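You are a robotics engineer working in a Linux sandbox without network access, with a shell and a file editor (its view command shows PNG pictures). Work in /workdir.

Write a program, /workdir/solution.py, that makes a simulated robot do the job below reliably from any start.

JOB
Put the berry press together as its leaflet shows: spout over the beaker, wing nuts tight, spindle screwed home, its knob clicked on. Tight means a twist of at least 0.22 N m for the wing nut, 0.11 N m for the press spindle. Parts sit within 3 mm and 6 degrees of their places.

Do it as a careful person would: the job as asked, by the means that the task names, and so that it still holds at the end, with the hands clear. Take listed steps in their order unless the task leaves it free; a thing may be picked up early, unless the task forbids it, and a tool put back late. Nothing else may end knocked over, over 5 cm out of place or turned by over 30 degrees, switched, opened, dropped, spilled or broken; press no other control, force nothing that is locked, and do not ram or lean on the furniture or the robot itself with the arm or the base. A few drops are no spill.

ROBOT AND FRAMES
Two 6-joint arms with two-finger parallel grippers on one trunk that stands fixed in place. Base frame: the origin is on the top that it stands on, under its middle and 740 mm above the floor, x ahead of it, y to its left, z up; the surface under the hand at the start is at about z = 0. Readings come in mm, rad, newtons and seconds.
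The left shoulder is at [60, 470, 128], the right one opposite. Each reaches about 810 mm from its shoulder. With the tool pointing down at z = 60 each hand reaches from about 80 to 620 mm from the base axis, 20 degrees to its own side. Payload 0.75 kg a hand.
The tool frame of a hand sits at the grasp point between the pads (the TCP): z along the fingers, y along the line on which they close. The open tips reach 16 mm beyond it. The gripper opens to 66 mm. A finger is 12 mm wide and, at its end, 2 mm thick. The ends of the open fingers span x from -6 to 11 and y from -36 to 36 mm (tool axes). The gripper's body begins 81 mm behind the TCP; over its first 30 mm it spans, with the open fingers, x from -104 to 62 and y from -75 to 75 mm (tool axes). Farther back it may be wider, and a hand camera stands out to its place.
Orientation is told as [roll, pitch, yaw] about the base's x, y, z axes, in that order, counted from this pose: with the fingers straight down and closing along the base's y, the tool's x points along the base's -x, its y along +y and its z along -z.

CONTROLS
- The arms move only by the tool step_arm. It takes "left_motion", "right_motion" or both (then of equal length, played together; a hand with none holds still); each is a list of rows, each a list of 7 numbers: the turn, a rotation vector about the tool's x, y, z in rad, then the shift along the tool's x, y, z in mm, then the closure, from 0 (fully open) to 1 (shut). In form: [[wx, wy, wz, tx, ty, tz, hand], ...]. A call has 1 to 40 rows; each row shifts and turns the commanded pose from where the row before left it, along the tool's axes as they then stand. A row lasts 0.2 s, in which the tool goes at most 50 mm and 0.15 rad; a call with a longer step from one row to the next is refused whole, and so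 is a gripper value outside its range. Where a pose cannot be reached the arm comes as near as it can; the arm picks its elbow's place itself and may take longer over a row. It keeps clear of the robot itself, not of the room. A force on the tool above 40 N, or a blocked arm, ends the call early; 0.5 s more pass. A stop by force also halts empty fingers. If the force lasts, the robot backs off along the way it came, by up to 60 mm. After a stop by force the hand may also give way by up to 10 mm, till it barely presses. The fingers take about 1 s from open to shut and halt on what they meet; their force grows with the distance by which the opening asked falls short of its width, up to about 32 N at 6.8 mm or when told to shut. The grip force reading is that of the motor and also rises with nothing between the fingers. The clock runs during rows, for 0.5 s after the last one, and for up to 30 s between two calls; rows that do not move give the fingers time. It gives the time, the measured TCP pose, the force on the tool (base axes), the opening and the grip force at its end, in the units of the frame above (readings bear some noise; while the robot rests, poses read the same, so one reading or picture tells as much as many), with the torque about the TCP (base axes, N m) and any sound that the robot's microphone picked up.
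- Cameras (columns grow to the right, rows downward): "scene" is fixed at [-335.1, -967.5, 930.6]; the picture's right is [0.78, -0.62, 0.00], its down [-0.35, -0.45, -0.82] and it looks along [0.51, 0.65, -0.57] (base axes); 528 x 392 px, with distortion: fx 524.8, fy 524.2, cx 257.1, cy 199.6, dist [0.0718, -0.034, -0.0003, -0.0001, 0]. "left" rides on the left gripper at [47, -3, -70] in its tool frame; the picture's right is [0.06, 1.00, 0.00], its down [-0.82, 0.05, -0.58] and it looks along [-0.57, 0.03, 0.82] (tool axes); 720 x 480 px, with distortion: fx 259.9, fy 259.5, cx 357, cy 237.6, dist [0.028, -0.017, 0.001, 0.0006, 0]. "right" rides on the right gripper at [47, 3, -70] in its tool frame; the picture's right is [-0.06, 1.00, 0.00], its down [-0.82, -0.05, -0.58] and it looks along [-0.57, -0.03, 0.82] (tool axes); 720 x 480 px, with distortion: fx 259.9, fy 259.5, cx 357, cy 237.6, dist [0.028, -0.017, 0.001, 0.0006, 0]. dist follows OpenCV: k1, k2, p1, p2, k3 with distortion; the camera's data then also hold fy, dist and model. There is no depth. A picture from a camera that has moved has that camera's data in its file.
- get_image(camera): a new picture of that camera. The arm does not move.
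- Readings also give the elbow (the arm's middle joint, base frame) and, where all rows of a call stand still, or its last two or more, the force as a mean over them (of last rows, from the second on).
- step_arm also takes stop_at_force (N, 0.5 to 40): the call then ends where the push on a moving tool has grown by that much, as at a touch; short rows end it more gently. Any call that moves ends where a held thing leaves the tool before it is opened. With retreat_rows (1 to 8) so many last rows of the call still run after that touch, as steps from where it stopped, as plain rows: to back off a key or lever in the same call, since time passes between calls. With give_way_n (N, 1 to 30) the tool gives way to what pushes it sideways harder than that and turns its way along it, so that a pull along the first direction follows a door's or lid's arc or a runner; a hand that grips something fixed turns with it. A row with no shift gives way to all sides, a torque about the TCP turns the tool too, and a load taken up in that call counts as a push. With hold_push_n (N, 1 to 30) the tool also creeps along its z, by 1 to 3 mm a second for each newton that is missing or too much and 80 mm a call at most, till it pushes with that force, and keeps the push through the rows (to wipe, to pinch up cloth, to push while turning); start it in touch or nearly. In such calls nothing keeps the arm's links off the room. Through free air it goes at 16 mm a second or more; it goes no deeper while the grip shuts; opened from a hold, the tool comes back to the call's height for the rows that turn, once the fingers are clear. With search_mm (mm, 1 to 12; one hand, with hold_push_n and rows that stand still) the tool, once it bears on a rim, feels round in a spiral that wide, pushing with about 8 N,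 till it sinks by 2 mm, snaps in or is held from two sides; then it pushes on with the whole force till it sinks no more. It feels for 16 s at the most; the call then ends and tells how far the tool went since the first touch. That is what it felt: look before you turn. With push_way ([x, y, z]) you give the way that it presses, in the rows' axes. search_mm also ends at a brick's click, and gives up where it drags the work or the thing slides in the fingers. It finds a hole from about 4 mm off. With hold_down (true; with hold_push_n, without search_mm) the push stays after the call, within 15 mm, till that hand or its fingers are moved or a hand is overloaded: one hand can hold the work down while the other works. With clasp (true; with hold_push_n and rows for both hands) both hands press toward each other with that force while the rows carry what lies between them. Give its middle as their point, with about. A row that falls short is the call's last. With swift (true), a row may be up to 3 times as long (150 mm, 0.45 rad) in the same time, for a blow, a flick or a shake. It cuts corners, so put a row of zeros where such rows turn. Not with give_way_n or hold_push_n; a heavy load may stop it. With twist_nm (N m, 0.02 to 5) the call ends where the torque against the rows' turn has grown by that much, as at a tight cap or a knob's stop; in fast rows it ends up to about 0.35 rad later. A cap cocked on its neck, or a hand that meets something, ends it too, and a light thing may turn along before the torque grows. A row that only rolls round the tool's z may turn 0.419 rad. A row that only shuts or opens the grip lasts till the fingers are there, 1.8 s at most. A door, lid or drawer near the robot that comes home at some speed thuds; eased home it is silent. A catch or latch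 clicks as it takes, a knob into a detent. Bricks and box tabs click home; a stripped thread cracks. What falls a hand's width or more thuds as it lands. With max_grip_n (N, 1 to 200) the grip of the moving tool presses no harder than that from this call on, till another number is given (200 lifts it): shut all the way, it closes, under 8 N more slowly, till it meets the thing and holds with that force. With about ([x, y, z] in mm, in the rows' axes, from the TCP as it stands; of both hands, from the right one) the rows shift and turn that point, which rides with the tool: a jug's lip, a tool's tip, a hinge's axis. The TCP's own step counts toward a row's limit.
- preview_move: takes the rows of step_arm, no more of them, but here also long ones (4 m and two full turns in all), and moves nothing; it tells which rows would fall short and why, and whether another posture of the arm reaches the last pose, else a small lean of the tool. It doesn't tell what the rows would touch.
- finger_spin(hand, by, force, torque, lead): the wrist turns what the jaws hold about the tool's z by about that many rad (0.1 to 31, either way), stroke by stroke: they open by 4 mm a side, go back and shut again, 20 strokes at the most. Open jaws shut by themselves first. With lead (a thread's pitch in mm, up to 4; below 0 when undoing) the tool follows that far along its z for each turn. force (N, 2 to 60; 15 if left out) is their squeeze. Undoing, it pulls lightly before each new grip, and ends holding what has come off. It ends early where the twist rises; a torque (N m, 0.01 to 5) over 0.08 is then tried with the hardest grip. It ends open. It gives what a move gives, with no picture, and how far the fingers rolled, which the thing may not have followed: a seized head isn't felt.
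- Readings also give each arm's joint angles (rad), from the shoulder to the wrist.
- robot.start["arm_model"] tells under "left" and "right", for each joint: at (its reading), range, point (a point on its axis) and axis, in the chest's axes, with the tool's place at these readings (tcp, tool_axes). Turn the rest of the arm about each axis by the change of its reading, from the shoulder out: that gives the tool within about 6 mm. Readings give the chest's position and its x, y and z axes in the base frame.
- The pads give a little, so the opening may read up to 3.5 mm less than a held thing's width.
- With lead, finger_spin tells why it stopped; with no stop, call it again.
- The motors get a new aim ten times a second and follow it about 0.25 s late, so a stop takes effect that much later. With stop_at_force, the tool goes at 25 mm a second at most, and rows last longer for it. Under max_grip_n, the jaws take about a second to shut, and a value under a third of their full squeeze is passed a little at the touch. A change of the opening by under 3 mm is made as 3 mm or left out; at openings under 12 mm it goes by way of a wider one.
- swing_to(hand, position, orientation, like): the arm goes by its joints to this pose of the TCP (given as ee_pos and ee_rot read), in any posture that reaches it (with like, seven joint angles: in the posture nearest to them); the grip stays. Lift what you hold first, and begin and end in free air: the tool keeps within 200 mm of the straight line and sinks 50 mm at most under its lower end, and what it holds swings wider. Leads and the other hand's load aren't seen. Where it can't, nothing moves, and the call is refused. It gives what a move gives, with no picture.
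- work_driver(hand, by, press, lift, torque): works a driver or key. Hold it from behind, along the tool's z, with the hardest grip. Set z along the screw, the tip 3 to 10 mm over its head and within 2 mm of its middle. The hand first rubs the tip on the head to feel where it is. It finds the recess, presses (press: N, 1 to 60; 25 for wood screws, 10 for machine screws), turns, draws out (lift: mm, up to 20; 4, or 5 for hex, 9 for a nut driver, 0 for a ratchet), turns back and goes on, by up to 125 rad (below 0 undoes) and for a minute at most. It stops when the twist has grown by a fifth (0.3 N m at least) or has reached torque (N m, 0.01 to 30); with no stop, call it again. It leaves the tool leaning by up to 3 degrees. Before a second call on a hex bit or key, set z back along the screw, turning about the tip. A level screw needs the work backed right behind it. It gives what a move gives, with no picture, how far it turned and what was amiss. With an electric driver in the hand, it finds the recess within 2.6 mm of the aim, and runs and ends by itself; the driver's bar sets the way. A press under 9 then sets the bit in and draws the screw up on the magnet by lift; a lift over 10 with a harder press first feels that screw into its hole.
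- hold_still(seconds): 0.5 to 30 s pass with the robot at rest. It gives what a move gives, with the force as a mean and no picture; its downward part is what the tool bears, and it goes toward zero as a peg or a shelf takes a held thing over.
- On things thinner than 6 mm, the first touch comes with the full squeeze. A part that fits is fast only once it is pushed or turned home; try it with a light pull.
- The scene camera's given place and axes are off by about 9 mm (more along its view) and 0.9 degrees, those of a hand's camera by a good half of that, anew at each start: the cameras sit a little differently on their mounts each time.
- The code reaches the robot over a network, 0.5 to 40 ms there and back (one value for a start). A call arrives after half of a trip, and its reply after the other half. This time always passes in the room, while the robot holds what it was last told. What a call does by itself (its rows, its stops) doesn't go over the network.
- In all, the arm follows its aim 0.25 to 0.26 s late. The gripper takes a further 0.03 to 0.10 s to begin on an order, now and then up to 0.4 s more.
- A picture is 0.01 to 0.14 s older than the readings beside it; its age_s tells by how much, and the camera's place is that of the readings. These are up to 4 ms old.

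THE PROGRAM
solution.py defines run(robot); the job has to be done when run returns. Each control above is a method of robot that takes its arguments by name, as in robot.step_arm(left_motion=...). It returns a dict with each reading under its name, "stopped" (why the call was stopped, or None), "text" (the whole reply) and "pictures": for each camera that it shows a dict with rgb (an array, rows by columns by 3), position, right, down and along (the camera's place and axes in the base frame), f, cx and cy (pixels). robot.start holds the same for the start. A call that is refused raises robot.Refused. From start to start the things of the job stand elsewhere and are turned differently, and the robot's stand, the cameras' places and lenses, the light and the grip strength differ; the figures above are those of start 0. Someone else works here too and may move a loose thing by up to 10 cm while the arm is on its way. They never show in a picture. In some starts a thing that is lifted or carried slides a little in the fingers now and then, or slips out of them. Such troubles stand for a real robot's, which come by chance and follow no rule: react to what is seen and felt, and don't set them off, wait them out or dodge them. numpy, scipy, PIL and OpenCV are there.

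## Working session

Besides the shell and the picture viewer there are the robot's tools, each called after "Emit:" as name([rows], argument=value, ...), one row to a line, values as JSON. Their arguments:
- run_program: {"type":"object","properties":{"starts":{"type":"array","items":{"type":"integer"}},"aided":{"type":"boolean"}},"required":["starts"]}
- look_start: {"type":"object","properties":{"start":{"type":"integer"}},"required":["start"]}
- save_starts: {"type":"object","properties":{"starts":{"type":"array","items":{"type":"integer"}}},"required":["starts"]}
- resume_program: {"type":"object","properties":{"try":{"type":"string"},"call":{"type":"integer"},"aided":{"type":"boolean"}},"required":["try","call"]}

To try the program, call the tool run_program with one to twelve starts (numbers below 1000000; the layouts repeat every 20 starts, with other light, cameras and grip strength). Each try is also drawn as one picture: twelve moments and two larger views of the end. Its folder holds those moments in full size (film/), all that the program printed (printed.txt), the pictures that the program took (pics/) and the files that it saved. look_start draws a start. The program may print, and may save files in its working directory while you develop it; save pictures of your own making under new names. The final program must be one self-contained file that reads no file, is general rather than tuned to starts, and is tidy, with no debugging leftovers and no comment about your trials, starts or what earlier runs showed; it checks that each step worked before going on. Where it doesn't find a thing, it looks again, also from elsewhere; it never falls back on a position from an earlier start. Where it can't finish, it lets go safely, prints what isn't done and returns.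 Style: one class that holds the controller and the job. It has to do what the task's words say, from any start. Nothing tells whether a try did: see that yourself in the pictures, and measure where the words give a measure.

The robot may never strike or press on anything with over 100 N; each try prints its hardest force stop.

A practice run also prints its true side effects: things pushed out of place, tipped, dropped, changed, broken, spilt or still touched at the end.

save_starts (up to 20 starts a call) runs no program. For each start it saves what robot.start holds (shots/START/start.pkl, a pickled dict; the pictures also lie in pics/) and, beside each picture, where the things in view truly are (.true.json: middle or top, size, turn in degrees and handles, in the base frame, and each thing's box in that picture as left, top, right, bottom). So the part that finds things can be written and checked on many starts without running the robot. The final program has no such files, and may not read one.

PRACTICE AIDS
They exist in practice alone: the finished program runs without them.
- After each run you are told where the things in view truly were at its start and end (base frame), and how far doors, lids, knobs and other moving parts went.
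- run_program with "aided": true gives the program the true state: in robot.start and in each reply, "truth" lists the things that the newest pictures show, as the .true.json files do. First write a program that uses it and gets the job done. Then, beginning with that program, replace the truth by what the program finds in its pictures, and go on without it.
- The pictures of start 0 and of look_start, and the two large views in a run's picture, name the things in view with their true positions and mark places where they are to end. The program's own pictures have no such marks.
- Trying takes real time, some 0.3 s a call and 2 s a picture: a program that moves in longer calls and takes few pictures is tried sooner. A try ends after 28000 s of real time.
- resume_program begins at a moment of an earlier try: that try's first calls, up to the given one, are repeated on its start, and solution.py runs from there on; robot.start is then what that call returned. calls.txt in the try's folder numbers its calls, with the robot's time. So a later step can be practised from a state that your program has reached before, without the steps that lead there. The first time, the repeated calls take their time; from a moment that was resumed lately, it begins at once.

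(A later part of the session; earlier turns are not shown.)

```bash
cd /workdir; d=$(ls -d runs/* | tail -1); echo $d; grep -v "505.0\|^    stand\|^    bar\|^ \[\|342.0, -73.0, 109.0. -90.0\|block\|knob\|72.0, 185.0" $d/log.txt | cut -c1-200
```

```text
runs/013_start0
   truth wing nut [213.0, -83.0, 16.0] 128.0 119 {}
left 1.7583549689365965 32.82611331965147 50.30500051235599
    spindle [-279.38   -8.63    6.1 ] tilt 79.3 yaw 78.2 sc 0.67 ev 134
   truth press spindle [371.0, 249.0, 22.0] -9.0 80 {}
[373.32 248.99  22.16]
    spindle [-278.98   -7.89    6.75] tilt 79.3 yaw 78.7 sc 0.60 ev 152
at [0.86 0.63 2.04] [-0.03 -0.31 -0.09]
shut 28.6 32.1 [ 1.94 -0.48  2.47] [ 0.03 -0.64 -0.04]
    spindle [-277.85   -8.41   46.99] tilt 79.6 yaw 78.0 sc 0.58 ev 160
   truth press spindle [371.0, 248.0, 60.0] -9.0 80 {}
    spindle [  1.29  -1.15 192.64] tilt 1.0 yaw -74.1 sc 0.52 ev 161
   truth press spindle [371.0, -75.0, 246.0] -149.0 1 {}
    spindle [  2.43   1.36 188.23] tilt 0.2 yaw -74.1 sc 0.52 ev 160
   truth press spindle [373.0, -76.0, 241.0] -148.0 1 {}
e [-0.36  2.02  2.76]
    spindle [ -0.35   0.91 187.97] tilt 0.3 yaw -74.3 sc 0.52 ev 161
   truth press spindle [373.0, -73.0, 241.0] -149.0 1 {}
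e [ 0.15 -0.6   3.03]
z 180 [-1.1   1.18 -0.46] [ 0.17  0.05 -0.18] [7.6, -10.5, 3.7] []
    spindle [ -1.6    0.24 175.72] tilt 0.8 yaw -74.1 sc 0.52 ev 155
   truth press spindle [373.0, -72.0, 229.0] -149.0 1 {}
z 170 [-0.08  1.69  1.12] [-0.02 -0.18  0.29] [8.0, -9.3, 1.9] []
    spindle [ -1.56  -0.09 167.79] tilt 0.8 yaw -74.0 sc 0.54 ev 151
   truth press spindle [373.0, -72.0, 221.0] -148.0 1 {}
z 165 [-0.65  1.97  5.2 ] [-0.65 -0.21  0.13] [6.9, -7.4, 2.5] []
    spindle [ -2.01  -0.2  167.81] tilt 0.2 yaw -74.0 sc 0.54 ev 154
   truth press spindle [372.0, -72.0, 221.0] -148.0 0 {}
z 162 [-1.63  1.08  8.87] [-0.89 -0.24  0.2 ] [5.9, -6.3, 4.2] []
    spindle [ -1.19   0.06 168.08] tilt 0.4 yaw -73.9 sc 0.53 ev 154
   truth press spindle [372.0, -72.0, 221.0] -148.0 0 {}
    spindle [ -1.36   0.06 168.28] tilt 0.3 yaw -73.9 sc 0.57 ev 159
   truth press spindle [372.0, -72.0, 221.0] -148.0 0 {}
    spindle [  0.32   1.08 166.32] tilt 2.0 yaw -73.8 sc 0.30 ev 128
    spindle [  1.07   1.45 166.66] tilt 2.1 yaw -73.8 sc 0.23 ev 140
== state spgrip call 358
k 0 None w 0.0 0.0 roll 133 -0.02 [-0.2, 1.0, -1.1] [ 87.25 -51.91  42.39] [  5.03  -0.57 -23.28]
    spindle [  1.07   1.45 166.66] tilt 2.1 yaw -73.8 sc 0.00 ev 0
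   truth press spindle [372.0, -72.0, 221.0] -148.0 0 {}
k 1 None w 0.0 0.0 roll 133 -0.01 [1.6, 2.2, -0.9] [ 88.48 -52.74  42.03] [  5.06  -0.61 -23.05]
    spindle [  1.07   1.45 166.66] tilt 2.1 yaw -73.8 sc 0.00 ev 0
   truth press spindle [372.0, -72.0, 221.0] -148.0 0 {}
k 2 None w 0.0 0.0 roll 133 -0.03 [0.8, -0.6, -1.1] [ 87.93 -53.52  45.68] [  5.25  -0.77 -23.39]
    spindle [  1.07   1.45 166.66] tilt 2.1 yaw -73.8 sc 0.00 ev 0
   truth press spindle [372.0, -72.0, 221.0] -148.0 0 {}
k 3 None w 1.0 1.0 roll 133 -0.0 [0.5, 1.6, -0.6] [ 87.5  -53.99  45.55] [  5.11  -0.75 -23.19]
    spindle [  1.07   1.45 166.66] tilt 2.1 yaw -73.8 sc 0.00 ev 0
   truth press spindle [372.0, -72.0, 221.0] -148.0 0 {}
k 4 None w 0.0 0.0 roll 133 -0.01 [9.6, 7.3, 5.4] [ 87.69 -53.39  42.86] [  5.14  -0.63 -23.54]
    spindle [  1.07   1.45 166.66] tilt 2.1 yaw -73.8 sc 0.00 ev 0
   truth press spindle [372.0, -72.0, 221.0] -148.0 0 {}
k 5 None w 0.6 0.6 roll 133 0.02 [4.4, 2.8, 1.9] [ 86.84 -52.61  45.12] [  5.3   -0.88 -23.03]
    spindle [  1.07   1.45 166.66] tilt 2.1 yaw -73.8 sc 0.00 ev 0
   truth press spindle [372.0, -72.0, 221.0] -148.0 0 {}
k 6 None w 0.0 0.0 roll 133 -0.04 [-3.1, -3.7, -5.0] [ 86.99 -53.57  42.41] [  4.7   -0.61 -23.02]
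    spindle [  1.07   1.45 166.66] tilt 2.1 yaw -73.8 sc 0.00 ev 0
   truth press spindle [372.0, -72.0, 221.0] -148.0 0 {}
k 7 None w 0.0 0.0 roll 133 0.05 [7.0, 7.3, 5.9] [ 87.33 -53.5   45.51] [  5.12  -0.84 -23.25]
    spindle [  1.07   1.45 166.66] tilt 2.1 yaw -73.8 sc 0.00 ev 0
   truth press spindle [372.0, -72.0, 221.0] -148.0 0 {}
k 8 None w 0.0 0.0 roll 133 -0.03 [-3.2, -2.8, -4.6] [ 85.95 -53.49  45.73] [  4.88  -0.75 -22.89]
    spindle [  1.07   1.45 166.66] tilt 2.1 yaw -73.8 sc 0.00 ev 0
   truth press spindle [372.0, -72.0, 221.0] -148.0 0 {}
k 9 None w 0.3 0.3 roll 132 -0.02 [6.8, 5.5, 4.8] [ 86.47 -53.8   49.05] [  5.22  -0.96 -22.73]
    spindle [  1.07   1.45 166.66] tilt 2.1 yaw -73.8 sc 0.00 ev 0
   truth press spindle [372.0, -72.0, 221.0] -148.0 0 {}
k 10 None w 0.0 0.0 roll 132 -0.01 [1.3, 0.6, -0.8] [ 86.35 -53.62  45.04] [  4.92  -0.77 -22.6 ]
    spindle [  1.07   1.45 166.66] tilt 2.1 yaw -73.8 sc 0.00 ev 0
   truth press spindle [372.0, -72.0, 221.0] -148.0 0 {}
k 11 None w 0.0 0.0 roll 133 -0.03 [0.0, -1.1, -2.0] [ 85.54 -53.73  46.  ] [  4.84  -0.9  -22.76]
    spindle [  1.07   1.45 166.66] tilt 2.1 yaw -73.8 sc 0.00 ev 0
   truth press spindle [372.0, -72.0, 221.0] -148.0 0 {}
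k 12 None w 0.0 0.0 roll 132 0.01 [6.3, 6.7, 5.1] [ 86.08 -53.56  46.33] [  5.04  -0.82 -22.68]
    spindle [  1.07   1.45 166.66] tilt 2.1 yaw -73.8 sc 0.00 ev 0
   truth press spindle [372.0, -72.0, 221.0] -148.0 0 {}
k 13 None w 0.0 0.0 roll 132 -0.0 [-1.6, -2.1, -3.6] [ 86.21 -53.01  40.78] [  4.53  -0.33 -22.39]
    spindle [  1.07   1.45 166.66] tilt 2.1 yaw -73.8 sc 0.00 ev 0
   truth press spindle [372.0, -72.0, 221.0] -148.0 0 {}
k 14 None w 0.0 0.0 roll 132 0.0 [5.9, 5.2, 4.4] [ 86.36 -53.3   45.76] [  4.92  -0.66 -22.31]
    spindle [  1.07   1.45 166.66] tilt 2.1 yaw -73.8 sc 0.00 ev 0
   truth press spindle [372.0, -72.0, 221.0] -148.0 0 {}
k 15 None w 0.6 0.6 roll 132 0.04 [5.1, 4.3, 2.6] [ 86.98 -54.64  48.23] [  4.85  -1.13 -22.34]
    spindle [  1.07   1.45 166.66] tilt 2.1 yaw -73.8 sc 0.00 ev 0
   truth press spindle [372.0, -72.0, 221.0] -148.0 0 {}
k 16 None w 0.2 0.2 roll 132 0.03 [9.0, 7.6, 5.6] [ 85.48 -53.74  44.48] [  4.64  -0.55 -22.01]
    spindle [  1.07   1.45 166.66] tilt 2.1 yaw -73.8 sc 0.00 ev 0
   truth press spindle [372.0, -72.0, 221.0] -148.0 0 {}
k 17 None w 0.0 0.0 roll 132 0.01 [4.8, 4.6, 3.3] [ 86.02 -54.02  48.42] [  5.02  -1.01 -22.17]
    spindle [  1.07   1.45 166.66] tilt 2.1 yaw -73.8 sc 0.00 ev 0
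   truth press spindle [372.0, -72.0, 221.0] -148.0 0 {}
k 18 None w 0.0 0.0 roll 132 -0.03 [-2.7, -3.4, -4.1] [ 83.9  -54.65  52.19] [  5.04  -1.06 -21.96]
    spindle [  1.07   1.45 166.66] tilt 2.1 yaw -73.8 sc 0.00 ev 0
   truth press spindle [372.0, -72.0, 221.0] -148.0 0 {}
k 19 None w 0.6 0.6 roll 132 -0.04 [0.7, 0.9, -1.4] [ 83.69 -54.18  47.24] [  4.76  -0.75 -21.81]
    spindle [  1.07   1.45 166.66] tilt 2.1 yaw -73.8 sc 0.00 ev 0
   truth press spindle [372.0, -72.0, 221.0] -148.0 0 {}
k 20 None w 1.0 1.0 roll 131 0.01 [5.6, 5.0, 5.2] [ 84.5  -54.58  47.53] [  4.68  -0.66 -21.8 ]
    spindle [  1.07   1.45 166.66] tilt 2.1 yaw -73.8 sc 0.00 ev 0
   truth press spindle [372.0, -72.0, 221.0] -148.0 0 {}
k 21 None w 0.6 0.6 roll 131 0.02 [5.0, 4.5, 2.5] [ 87.41 -54.01  39.75] [  3.94  -0.11 -21.53]
    spindle [  1.07   1.45 166.66] tilt 2.1 yaw -73.8 sc 0.00 ev 0
   truth press spindle [372.0, -72.0, 221.0] -148.0 0 {}
k 22 None w 0.2 0.2 roll 131 -0.02 [9.3, 8.2, 5.4] [ 85.18 -52.93  42.72] [  4.19  -0.36 -21.66]
    spindle [  1.07   1.45 166.66] tilt 2.1 yaw -73.8 sc 0.00 ev 0
   truth press spindle [372.0, -72.0, 221.0] -148.0 0 {}
k 23 None w 0.0 0.0 roll 131 0.02 [4.1, 3.7, 1.3] [ 85.01 -54.32  44.7 ] [  4.23  -0.48 -21.54]
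    spindle [  1.07   1.45 166.66] tilt 2.1 yaw -73.8 sc 0.00 ev 0
   truth press spindle [372.0, -72.0, 221.0] -148.0 0 {}
    spindle [  1.89   1.85 167.11] tilt 2.6 yaw -73.8 sc 0.25 ev 118
   truth press spindle [372.0, -72.0, 221.0] -148.0 0 {}
== state spstop call 484
tw 0 None q6 0.8 [ 10.9   -5.86  18.74   0.64  -8.84 -10.81] -0.01 [9.6, 8.1, 7.4] []
   truth press spindle [372.0, -72.0, 221.0] -148.0 0 {}
tw 1 None q6 2.3 [ 10.9   -5.86  19.83   0.64  -9.82 -10.86] -0.03 [-1.8, -1.4, -2.2] []
   truth press spindle [372.0, -72.0, 221.0] -148.0 0 {}
tw 2 None q6 3.7 [ 10.9   -5.86  19.55   0.64  -9.41 -10.86] 0.02 [6.9, 6.0, 5.9] []
   truth press spindle [372.0, -72.0, 221.0] -148.0 0 {}
tw 3 None q6 5.1 [ 10.9   -5.86  19.15   0.64  -9.13 -10.81] -0.03 [7.5, 7.4, 5.7] []
   truth press spindle [372.0, -72.0, 221.0] -148.0 0 {}
tw 4 None q6 6.5 [ 10.84  -5.63  18.34   0.64  -8.96 -10.81] -0.02 [10.2, 9.0, 7.1] []
   truth press spindle [372.0, -72.0, 221.0] -148.0 0 {}
tw 5 None q6 8.2 [ 10.84  -5.63  18.34   0.64  -8.84 -11.04] -0.04 [7.8, 7.1, 4.4] []
   truth press spindle [372.0, -72.0, 221.0] -148.0 0 {}
tw 6 None q6 9.3 [ 10.84  -5.51  18.34   0.64  -8.84 -10.75] -0.01 [1.7, 2.1, -0.6] []
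   truth press spindle [372.0, -72.0, 221.0] -148.0 0 {}
tw 7 None q6 11.1 [ 10.84  -5.51  18.51   0.52  -9.13 -11.09] -0.0 [-3.0, -2.9, -4.8] []
   truth press spindle [372.0, -72.0, 221.0] -148.0 0 {}
tw 8 None q6 12.2 [ 10.84  -5.51  19.26   0.52  -9.64 -10.75] -0.01 [-3.7, -3.7, -4.5] []
   truth press spindle [372.0, -72.0, 221.0] -148.0 0 {}
tw 9 None q6 13.8 [ 10.84  -5.51  19.26   0.64  -9.64 -10.92] -0.02 [3.0, 2.9, 2.7] []
   truth press spindle [372.0, -72.0, 221.0] -148.0 0 {}
tw 10 None q6 14.9 [ 10.84  -5.51  19.15   0.64  -9.36 -10.58] -0.01 [6.8, 6.1, 6.0] []
   truth press spindle [372.0, -72.0, 221.0] -148.0 0 {}
tw 11 None q6 16.4 [ 10.84  -5.46  18.51   0.52  -8.84 -10.69] -0.02 [5.0, 6.2, 5.0] []
   truth press spindle [372.0, -72.0, 221.0] -148.0 0 {}
tw 12 None q6 18.1 [ 10.84  -5.46  18.51   0.52  -8.84 -10.92] -0.01 [4.7, 5.3, 3.8] []
   truth press spindle [372.0, -72.0, 221.0] -148.0 0 {}
tw 13 None q6 19.6 [ 10.84  -5.46  18.51   0.52  -8.84 -10.98] 0.01 [6.0, 4.7, 3.2] []
   truth press spindle [372.0, -72.0, 221.0] -148.0 0 {}
tw 14 None q6 21.1 [ 10.84  -5.46  18.11   0.52  -8.61 -11.09] -0.0 [5.6, 4.7, 4.2] []
   truth press spindle [372.0, -72.0, 221.0] -148.0 0 {}
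tw 15 None q6 22.3 [ 10.84  -5.34  18.34   0.52  -8.84 -10.86] -0.0 [1.8, 0.3, -0.5] []
   truth press spindle [372.0, -72.0, 221.0] -148.0 0 {}
```

```bash
cd /workdir && wc -l src/*.py && ls
```

```text
   82 src/a_geom.py
  161 src/b_solids.py
   88 src/c_shapes.py
   72 src/d_arm.py
  122 src/e_vision.py
  125 src/f_control.py
  144 src/g_plan.py
  100 src/h_see.py
  894 total
__pycache__
base0.py
boot.pkl
boot.py
cams4.pkl
cams46.pkl
dev0.py
devh.py
ed0.py
exp1.py
exp2.py
exp3.py
exp4.py
exp5.py
exp6.py
fitgeo.py
fric.py
fric2.py
fric3.py
geo.pkl
kin0.py
lay.py
lib.py
meas.py
mklib.sh
mont.py
pics
runs
sfm.pkl
sfm.py
shapes_fit.py
sheet.py
shots
solution.py
src
start0
t1.py
t10.py
t11.py
t12.py
t2.py
t3.py
t4.py
t5.py
t6.py
t7.py
t8.py
t9.py
truth.py
v
```

```bash
cd /workdir && cat src/a_geom.py src/b_solids.py src/c_shapes.py
```

```text
"""Puts the berry press together as its leaflet shows.

The hand cameras survey the table and calibrate the arms. Each part is found by fitting its
known shape to the edges in the pictures, is picked up, measured in the hand, set in its place
and checked. Lengths are in mm, angles in rad, poses are 4 x 4 matrices in the base frame.
"""
from itertools import combinations, product
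from types import SimpleNamespace as Record

import cv2
import numpy as np
from scipy import ndimage
from scipy.optimize import least_squares
from scipy.spatial import ConvexHull
from scipy.spatial.transform import Rotation

DEG = np.pi / 180
X, Y, Z = np.eye(3)
HANDS = ("left", "right")


# ---------------------------------------------------------------- poses

def pose(at=(0, 0, 0), rot=None):
    T = np.eye(4)
    T[:3, 3] = at
    if rot is not None:
        T[:3, :3] = rot
    return T


def turn(vector):
    return cv2.Rodrigues(np.asarray(vector, float))[0]


def turn_vector(rot):
    return Rotation.from_matrix(rot[:3, :3]).as_rotvec()


def inv(T):
    return pose(-T[:3, :3].T @ T[:3, 3], T[:3, :3].T)


def apply(T, points):
    return np.asarray(points, float) @ T[:3, :3].T + T[:3, 3]


def unit(v):
    return v / (np.linalg.norm(v, axis=-1, keepdims=True) + 1e-12)


def shifted(T, by):
    return pose(T[:3, 3] + by, T[:3, :3])


def turned(T, vector, about):
    rot = turn(vector)
    return pose(about + rot @ (T[:3, 3] - about), rot @ T[:3, :3])


def gap(A, B):
    """Distance and angle between two poses."""
    cos = (np.trace(A[:3, :3].T @ B[:3, :3]) - 1) / 2
    return np.linalg.norm(A[:3, 3] - B[:3, 3]), np.arccos(np.clip(cos, -1, 1))


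def angle(a, b):
    return np.arccos(np.clip(unit(a) @ unit(b), -1, 1))


def upright(a, b):
    """The smallest turn that takes direction a to direction b."""
    return unit(np.cross(a, b) + 1e-9 * X) * angle(a, b)


def between(A, B, s):
    return pose(A[:3, 3] + s * (B[:3, 3] - A[:3, 3]), A[:3, :3] @ turn(s * turn_vector(inv(A) @ B)))


def wrap(a, period=2 * np.pi):
    return (a + period / 2) % period - period / 2


# ---------------------------------------------------------------- solids
# A solid has a signed distance function and edge samples. A sample is a row of: point, tangent,
# the normals of the two faces that meet there, its length, and whether it is a crease. Creases
# show wherever one of their faces does; other samples only where they form the outline.

def edge_samples(a, b, n1, n2, crease, step):
    a, b = np.asarray(a, float), np.asarray(b, float)
    length = np.linalg.norm(b - a)
    count = int(length / step + 0.77) or 1
    along = (np.arange(count)[:, None] + 0.5) / count
    return np.c_[a + along * (b - a), np.tile(np.r_[unit(b - a), n1, n2, length / count, crease], (count, 1))]


def polygon_distance(corners, u, v):
    nearest, inside = np.full(u.shape, np.inf), np.zeros(u.shape, bool)
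    for (ax, ay), (bx, by) in zip(corners, np.roll(corners, -1, 0)):
        if not ax == bx == 0:
            s = np.clip(((u - ax) * (bx - ax) + (v - ay) * (by - ay)) / ((bx - ax) ** 2 + (by - ay) ** 2), 0, 1)
            nearest = np.minimum(nearest, np.hypot(u - ax - s * (bx - ax), v - ay - s * (by - ay)))
        if ay != by:
            inside ^= ((ay > v) != (by > v)) & (u < ax + (v - ay) * (bx - ax) / (by - ay))
    return np.where(inside, -nearest, nearest)


def outward(corners):
    sides = unit(np.roll(corners, -1, 0) - corners)
    return np.c_[sides[:, 1], -sides[:, 0]]


def placed(samples, distance, T):
    moved = samples.copy()
    moved[:, :3] = apply(T, samples[:, :3])
    moved[:, 3:12] = (samples[:, 3:12].reshape(-1, 3) @ T[:3, :3].T).reshape(-1, 9)
    return Record(samples=moved, distance=distance and (lambda p: distance(apply(inv(T), p))))


def ring_samples(r, z, n1, n2, crease, step):
    count = max(16, int(2 * np.pi * r / step + 0.27))
    a = (np.arange(count) + 0.5) * 2 * np.pi / count
    out = np.c_[np.cos(a), np.sin(a), 0 * a]
    return np.c_[r * out + z * Z, np.cross(Z, out), n1[0] * out + n1[1] * Z, n2[0] * out + n2[1] * Z,
                 np.full(count, 2 * np.pi * r / count), np.full(count, crease)]


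def lathe(profile, T=pose(), step=2.5):
    """A body of revolution; the (radius, height) profile runs anticlockwise."""
    profile = np.array(profile, float)
    normals, samples = outward(profile), []
    for i, (r, z) in enumerate(profile):
        (r2, z2), (nr, nz) = profile[(i + 1) % len(profile)], normals[i]
        if r > 0:
            samples.append(ring_samples(r, z, normals[i - 1], normals[i], normals[i - 1] @ normals[i] < 0.85, step))
        if nr > 0.3:
            count = 24 if r < 15 else 48
            half = np.pi / count
            sides = [[nr * np.cos(half), s * nr * np.sin(half), nz] for s in (-1, 1)]
            limb = edge_samples([r, 0, z], [r2, 0, z2], *sides, False, step)
            samples += [placed(limb, None, pose(rot=turn(2 * half * k * Z))).samples for k in range(count)]
    return placed(np.vstack(samples),
                  lambda p: polygon_distance(profile, np.hypot(p[:, 0], p[:, 1]), p[:, 2]), T)


def prism(outline, low, high, T=pose(), step=2.5):
    """An anticlockwise outline drawn out along z."""
    outline = np.array(outline, float)
    normals, samples = np.c_[outward(outline), np.zeros(len(outline))], []
    for i, (a, b) in enumerate(zip(outline, np.roll(outline, -1, 0))):
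        samples += [edge_samples([*a, low], [*b, low], normals[i], -Z, True, step),
                    edge_samples([*a, high], [*b, high], normals[i], Z, True, step),
                    edge_samples([*a, low], [*a, high], normals[i - 1], normals[i],
                                 normals[i - 1] @ normals[i] < 0.75, step)]

    def distance(p):
        d = np.c_[polygon_distance(outline, p[:, 0], p[:, 1]), np.maximum(low - p[:, 2], p[:, 2] - high)]
        return np.linalg.norm(np.maximum(d, 0), axis=1) + np.minimum(d.max(1), 0)

    return placed(np.vstack(samples), distance, T)


def hull(corners):
    """A convex body that hides things and can be hit, but whose edges are not looked for."""
    planes = ConvexHull(corners).equations
    return Record(samples=np.zeros((0, 14)), corners=np.array(corners, float),
                  distance=lambda p: (p @ planes[:, :3].T + planes[:, 3]).max(1))


def ring(r, z, T=pose(), face=(0, 1), step=2.5):
    """A circle drawn on a surface."""
    return placed(ring_samples(r, z, face, face, True, step), None, T)


def stroke(a, b, face=Z, T=pose(), step=2.5):
    """A line drawn on a surface."""
    return placed(edge_samples(a, b, face, face, True, step), None, T)


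def box(x0, x1, y0, y1, z0, z1):
    return hull(list(product((x0, x1), (y0, y1), (z0, z1))))


def rounded(x0, x1, y0, y1, r):
    centres = [(x1 - r, y1 - r), (x0 + r, y1 - r), (x0 + r, y0 + r), (x1 - r, y0 + r)]
    return [(x + r * np.cos(a), y + r * np.sin(a))
            for k, (x, y) in enumerate(centres) for a in (k + np.linspace(0, 1, 6)) * np.pi / 2]


def shape(*solids, cut=None, cell=1.0):
    """Joins solids into one shape, with a distance grid and a cloud of surface points."""
    def distance(p):
        d = np.min([s.distance(p) for s in solids if s.distance], 0)
        return np.maximum(d, -cut.distance(p)) if cut else d

    samples = np.vstack([s.samples for s in solids])
    samples = samples[abs(distance(samples[:, :3])) < 0.45]
    extent = np.vstack([samples[:, :3]] + [s.corners for s in solids if hasattr(s, "corners")])
    low, high = extent.min(0), extent.max(0)
    origin = low - 6 * cell
    size = np.ceil((high - low) / cell).astype(int) + 13
    nodes = origin + cell * np.indices(size).reshape(3, -1).T
    grid = np.concatenate([distance(part) for part in np.array_split(nodes, len(nodes) // 20000 + 1)])
    near = abs(grid) < 0.6 * cell
    grid = grid.reshape(size).astype(np.float32)
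    normals = unit(np.stack([g.ravel()[near] for g in np.gradient(grid)], 1))
    skin = nodes[near] - grid.ravel()[near, None] * normals
    spacing = np.clip(np.linalg.norm(high - low) / 20, 2.5, 8)
    keep = np.unique(np.floor(skin / spacing).astype(int), axis=0, return_index=True)[1]
    return Record(samples=samples, grid=grid, origin=origin, cell=cell, skin=skin[keep], normals=normals[keep],
                  low=low, high=high, middle=(low + high) / 2,
                  radius=np.linalg.norm(extent - (low + high) / 2, axis=1).max())


def distance_to(body, points):
    """Signed distance of points, given in the shape's own frame."""
    at = (points - body.origin) / body.cell
    inside = np.clip(at, 0, np.array(body.grid.shape) - 1)
    d = ndimage.map_coordinates(body.grid, inside.T, order=1)
    beyond = body.cell * np.linalg.norm(at - inside, axis=1)
    return np.where(beyond > 0, np.hypot(beyond + 5 * body.cell, np.sqrt(np.maximum(d * d - 25 * body.cell ** 2, 0))), d)


def hidden(points, eye, things):
    """Which points have one of the (shape, pose) things between them and the eye."""
    blocked = np.zeros(len(points), bool)
    reach, way = np.linalg.norm(eye - points, axis=1), unit(eye - points)
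    for body, T in things:
        to_middle = apply(T, body.middle) - points
        along = (to_middle * way).sum(1)
        half = np.sqrt(np.maximum(body.radius ** 2 - (to_middle ** 2).sum(1) + along ** 2, 0))
        s, end = np.maximum(along - half, 1.2), np.minimum(along + half, reach)
        start, heading = apply(inv(T), points), way @ T[:3, :3]
        active = np.flatnonzero((s < end) & ~blocked)
        for _ in range(60):
            if not len(active):
                break
            d = distance_to(body, start[active] + s[active, None] * heading[active])
            blocked[active[d < -0.35]] = True
            s[active] += np.maximum(d, 1.0) + 0.35
            active = active[(d >= -0.35) & (s[active] < end[active])]
    return blocked



# ---------------------------------------------------------------- the things and the hand
# A part's frame has its origin under its axis, z up. The stand's origin lies under the axis of
# the press, its posts stand along x and the beaker's ring lies toward -y.

STANDING = turn(np.pi / 2 * X)
POST, RING, SHOULDER, STUD_TOP = 85.0, -96.0, 165.0, 199.0


def stand_shape():
    post = [(0, 11), (7.5, 11), (7.5, SHOULDER), (3.9, SHOULDER), (3.9, STUD_TOP - 2), (1.9, STUD_TOP), (0, STUD_TOP)]
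    lug = [(59.7, 62.2), (66.8, 62.2), (66.8, 74), (63.1, 74), (59.7, 68.6)]
    return shape(prism(rounded(-104.2, 104.2, -130, 69.6, 20), 0, 11, step=4),
                 lathe([(23.3, 11), (28, 11), (28, 18), (23.3, 18)], pose(RING * Y)),
                 lathe([(0, 11), (32.7, 11), (21.8, 19), (21.8, 57.2), (67, 57.2), (67, 62.2), (0, 62.2)], step=4),
                 *[lathe(post, pose(x * X), 4) for x in (-POST, POST)],
                 *[prism(lug, -4.7, 4.7, pose(rot=turn((90 + a) * DEG * Z) @ STANDING))
                   for a in (0, 60, -60, 120, -120, 159, -159)], cell=2)


def board_shape():
    corners = np.array([(1, 1), (-1, 1), (-1, -1), (1, -1)])
    inlay = np.c_[corners * (344.6, 144.6), np.full(4, 9)]
    return shape(prism(corners * (350, 150), 0, 9, step=8),
                 *[stroke(a, b, step=8) for a, b in zip(inlay, np.roll(inlay, 1, 0))], cell=4)


def pan_shape():
    spout = [(-12.2, 0), (12.2, 0), (12.2, 21), (9.9, 21), (9.9, 4), (-9.9, 4), (-9.9, 21), (-12.2, 21)]
    return shape(lathe([(0, 0), (58, 0), (58, 21), (55, 21), (55, 4), (0, 4)]),
                 lathe([(0, 4), (3.9, 4), (3.9, 18.5), (1.9, 20.5), (0, 20.5)]),
                 prism(spout, 54, 88, pose(rot=STANDING)), cut=box(-9.8, 9.8, -70, -40, 4.1, 30))


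def nut_shape():
    wing = [(7, 2.3), (12.9, 4.1), (19.7, 13.1), (17.7, 22), (12, 20.7), (7.1, 12.2)]
    return shape(lathe([(4.3, 0), (8, 0), (8, 11), (4.3, 11)], step=1.5),
                 *[prism(wing, -1.5, 1.5, pose(rot=turn(a * Z) @ STANDING), 1.5) for a in (0, np.pi)], cell=0.5)


def make_shapes():
    return dict(
        board=board_shape(), stand=stand_shape(), pan=pan_shape(), nut=nut_shape(),
        block=shape(prism([(27.4, 27.4), (-27.4, 27.4), (-27.4, -27.4), (27.4, -27.4)], 0, 30), ring(6.6, 30),
                    cut=lathe([(0, 4), (6.6, 4), (6.6, 40), (0, 40)])),
        beaker=shape(lathe([(0, 0), (22, 0), (25, 41.4), (22, 41.4), (19.1, 4), (0, 4)])),
        disc=shape(lathe([(4.4, 0), (37.5, 0), (37.5, 7.3), (11, 7.3), (11, 24), (4.4, 24)]),
                   *[ring(r, 7.3) for r in (16, 19, 23, 26, 30, 33)]),
        basket=shape(lathe([(40, 0), (45.4, 0), (45.4, 70), (40, 70)]),
                     *[ring(45.5, z, face=(1, 0)) for z in (7.4, 18, 51.8, 62.2)]),
        plate=shape(lathe([(0, 0), (37.3, 0), (37.3, 10.5), (11.8, 10.5), (11.8, 60), (9, 60), (9, 62), (0, 62)])),
        bar=shape(prism(rounded(-103, 103, -14.8, 14.8, 10.4), 0, 18),
                  lathe([(0, 18), (12.7, 18), (12.7, 22), (0, 22)]), ring(6.5, 22),
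                  *[ring(5, 18, pose(x * X)) for x in (-POST, POST)]),
        spindle=shape(lathe([(0, 0), (3.7, 0), (4.7, 1), (4.7, 19), (5.6, 21.3), (5.6, 58.3), (14.5, 58.3),
                             (14.5, 75.3), (4.9, 75.3), (4.9, 88.5), (3.4, 90), (0, 90)], step=2), cell=0.7),
        knob=shape(lathe([(0, 0), (25, 0), (27.8, 5.3), (27.8, 15.5), (25.7, 20.9), (0, 23)])),
        finger=shape(hull([(x, y, z) for z, xs, thick in ((16, (-5, 6), 2.5), (-35, (-19, 11), 21),
                                                          (-58, (-29, 12), 30), (-76, (-29, 12), 30))
                           for x in xs for y in (0, thick)]), box(0, 24, 4, 28, -66, -46), cell=2),
        palm=shape(box(-42, 18, -80, 80, -108, -74), box(-104, 62, -24, 24, -125, -78),
                   box(-40, 40, -40, 40, -200, -100), cell=5),
        robot=shape(box(-50, 50, -50, 50, 0, 700),
                    *[box(-140, 135, y - 102, y + 102, 0, 100) for y in (-470, 470)], cell=12))


def grips(at, across, width, depth, yaws=(0,)):
    """Ways to hold a part: the pads close along a direction on a point, their tips a depth beyond it."""
    return [Record(at=turn(a * Z) @ at, across=turn(a * Z) @ across, width=width, depth=depth) for a in yaws]


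ROUND, HALF = np.arange(24) * 15 * DEG, (0, np.pi)
KINDS = dict(
    beaker=Record(yaws=ROUND, pick_yaws=ROUND, force=10, grips=grips(36 * Z, X, 50, 12)),
    pan=Record(yaws=[0], pick_yaws=[0], force=30, grips=grips(14 * Z, X, 7.8, 7, ROUND[:12])),
    disc=Record(yaws=ROUND, pick_yaws=ROUND, force=25, grips=grips(18 * Z, X, 22, 7)),
    basket=Record(yaws=ROUND, pick_yaws=ROUND, force=30, grips=grips((42.7, 0, 58), X, 5.4, 11)),
    plate=Record(yaws=ROUND, pick_yaws=ROUND, force=25, grips=grips(50 * Z, X, 23.6, 11)),
    bar=Record(yaws=HALF, pick_yaws=HALF, force=30, grips=grips(11.5 * Z, Y, 29.6, 8)),
    nut=Record(yaws=ROUND, pick_yaws=HALF, force=20, grips=grips(14 * Z, X, 39.4, 5)),
    spindle=Record(yaws=ROUND, pick_yaws=ROUND, force=30, grips=grips(66.8 * Z, X, 28.5, 8)),
    knob=Record(yaws=ROUND, pick_yaws=ROUND, force=30, grips=grips(11.5 * Z, X, 55.6, 8)))

MARGIN, ROUTE_MARGIN = 3.0, 14.0       # least clearance at the work and on the way
SUNK = 5.5                             # how much lower the table is taken to be in planning
PICK_PLAY, PLACE_PLAY = 8.0, 5.0       # gap between each open finger and the part
PICK_LIFT, BACK_OFF = 40.0, 45.0
```

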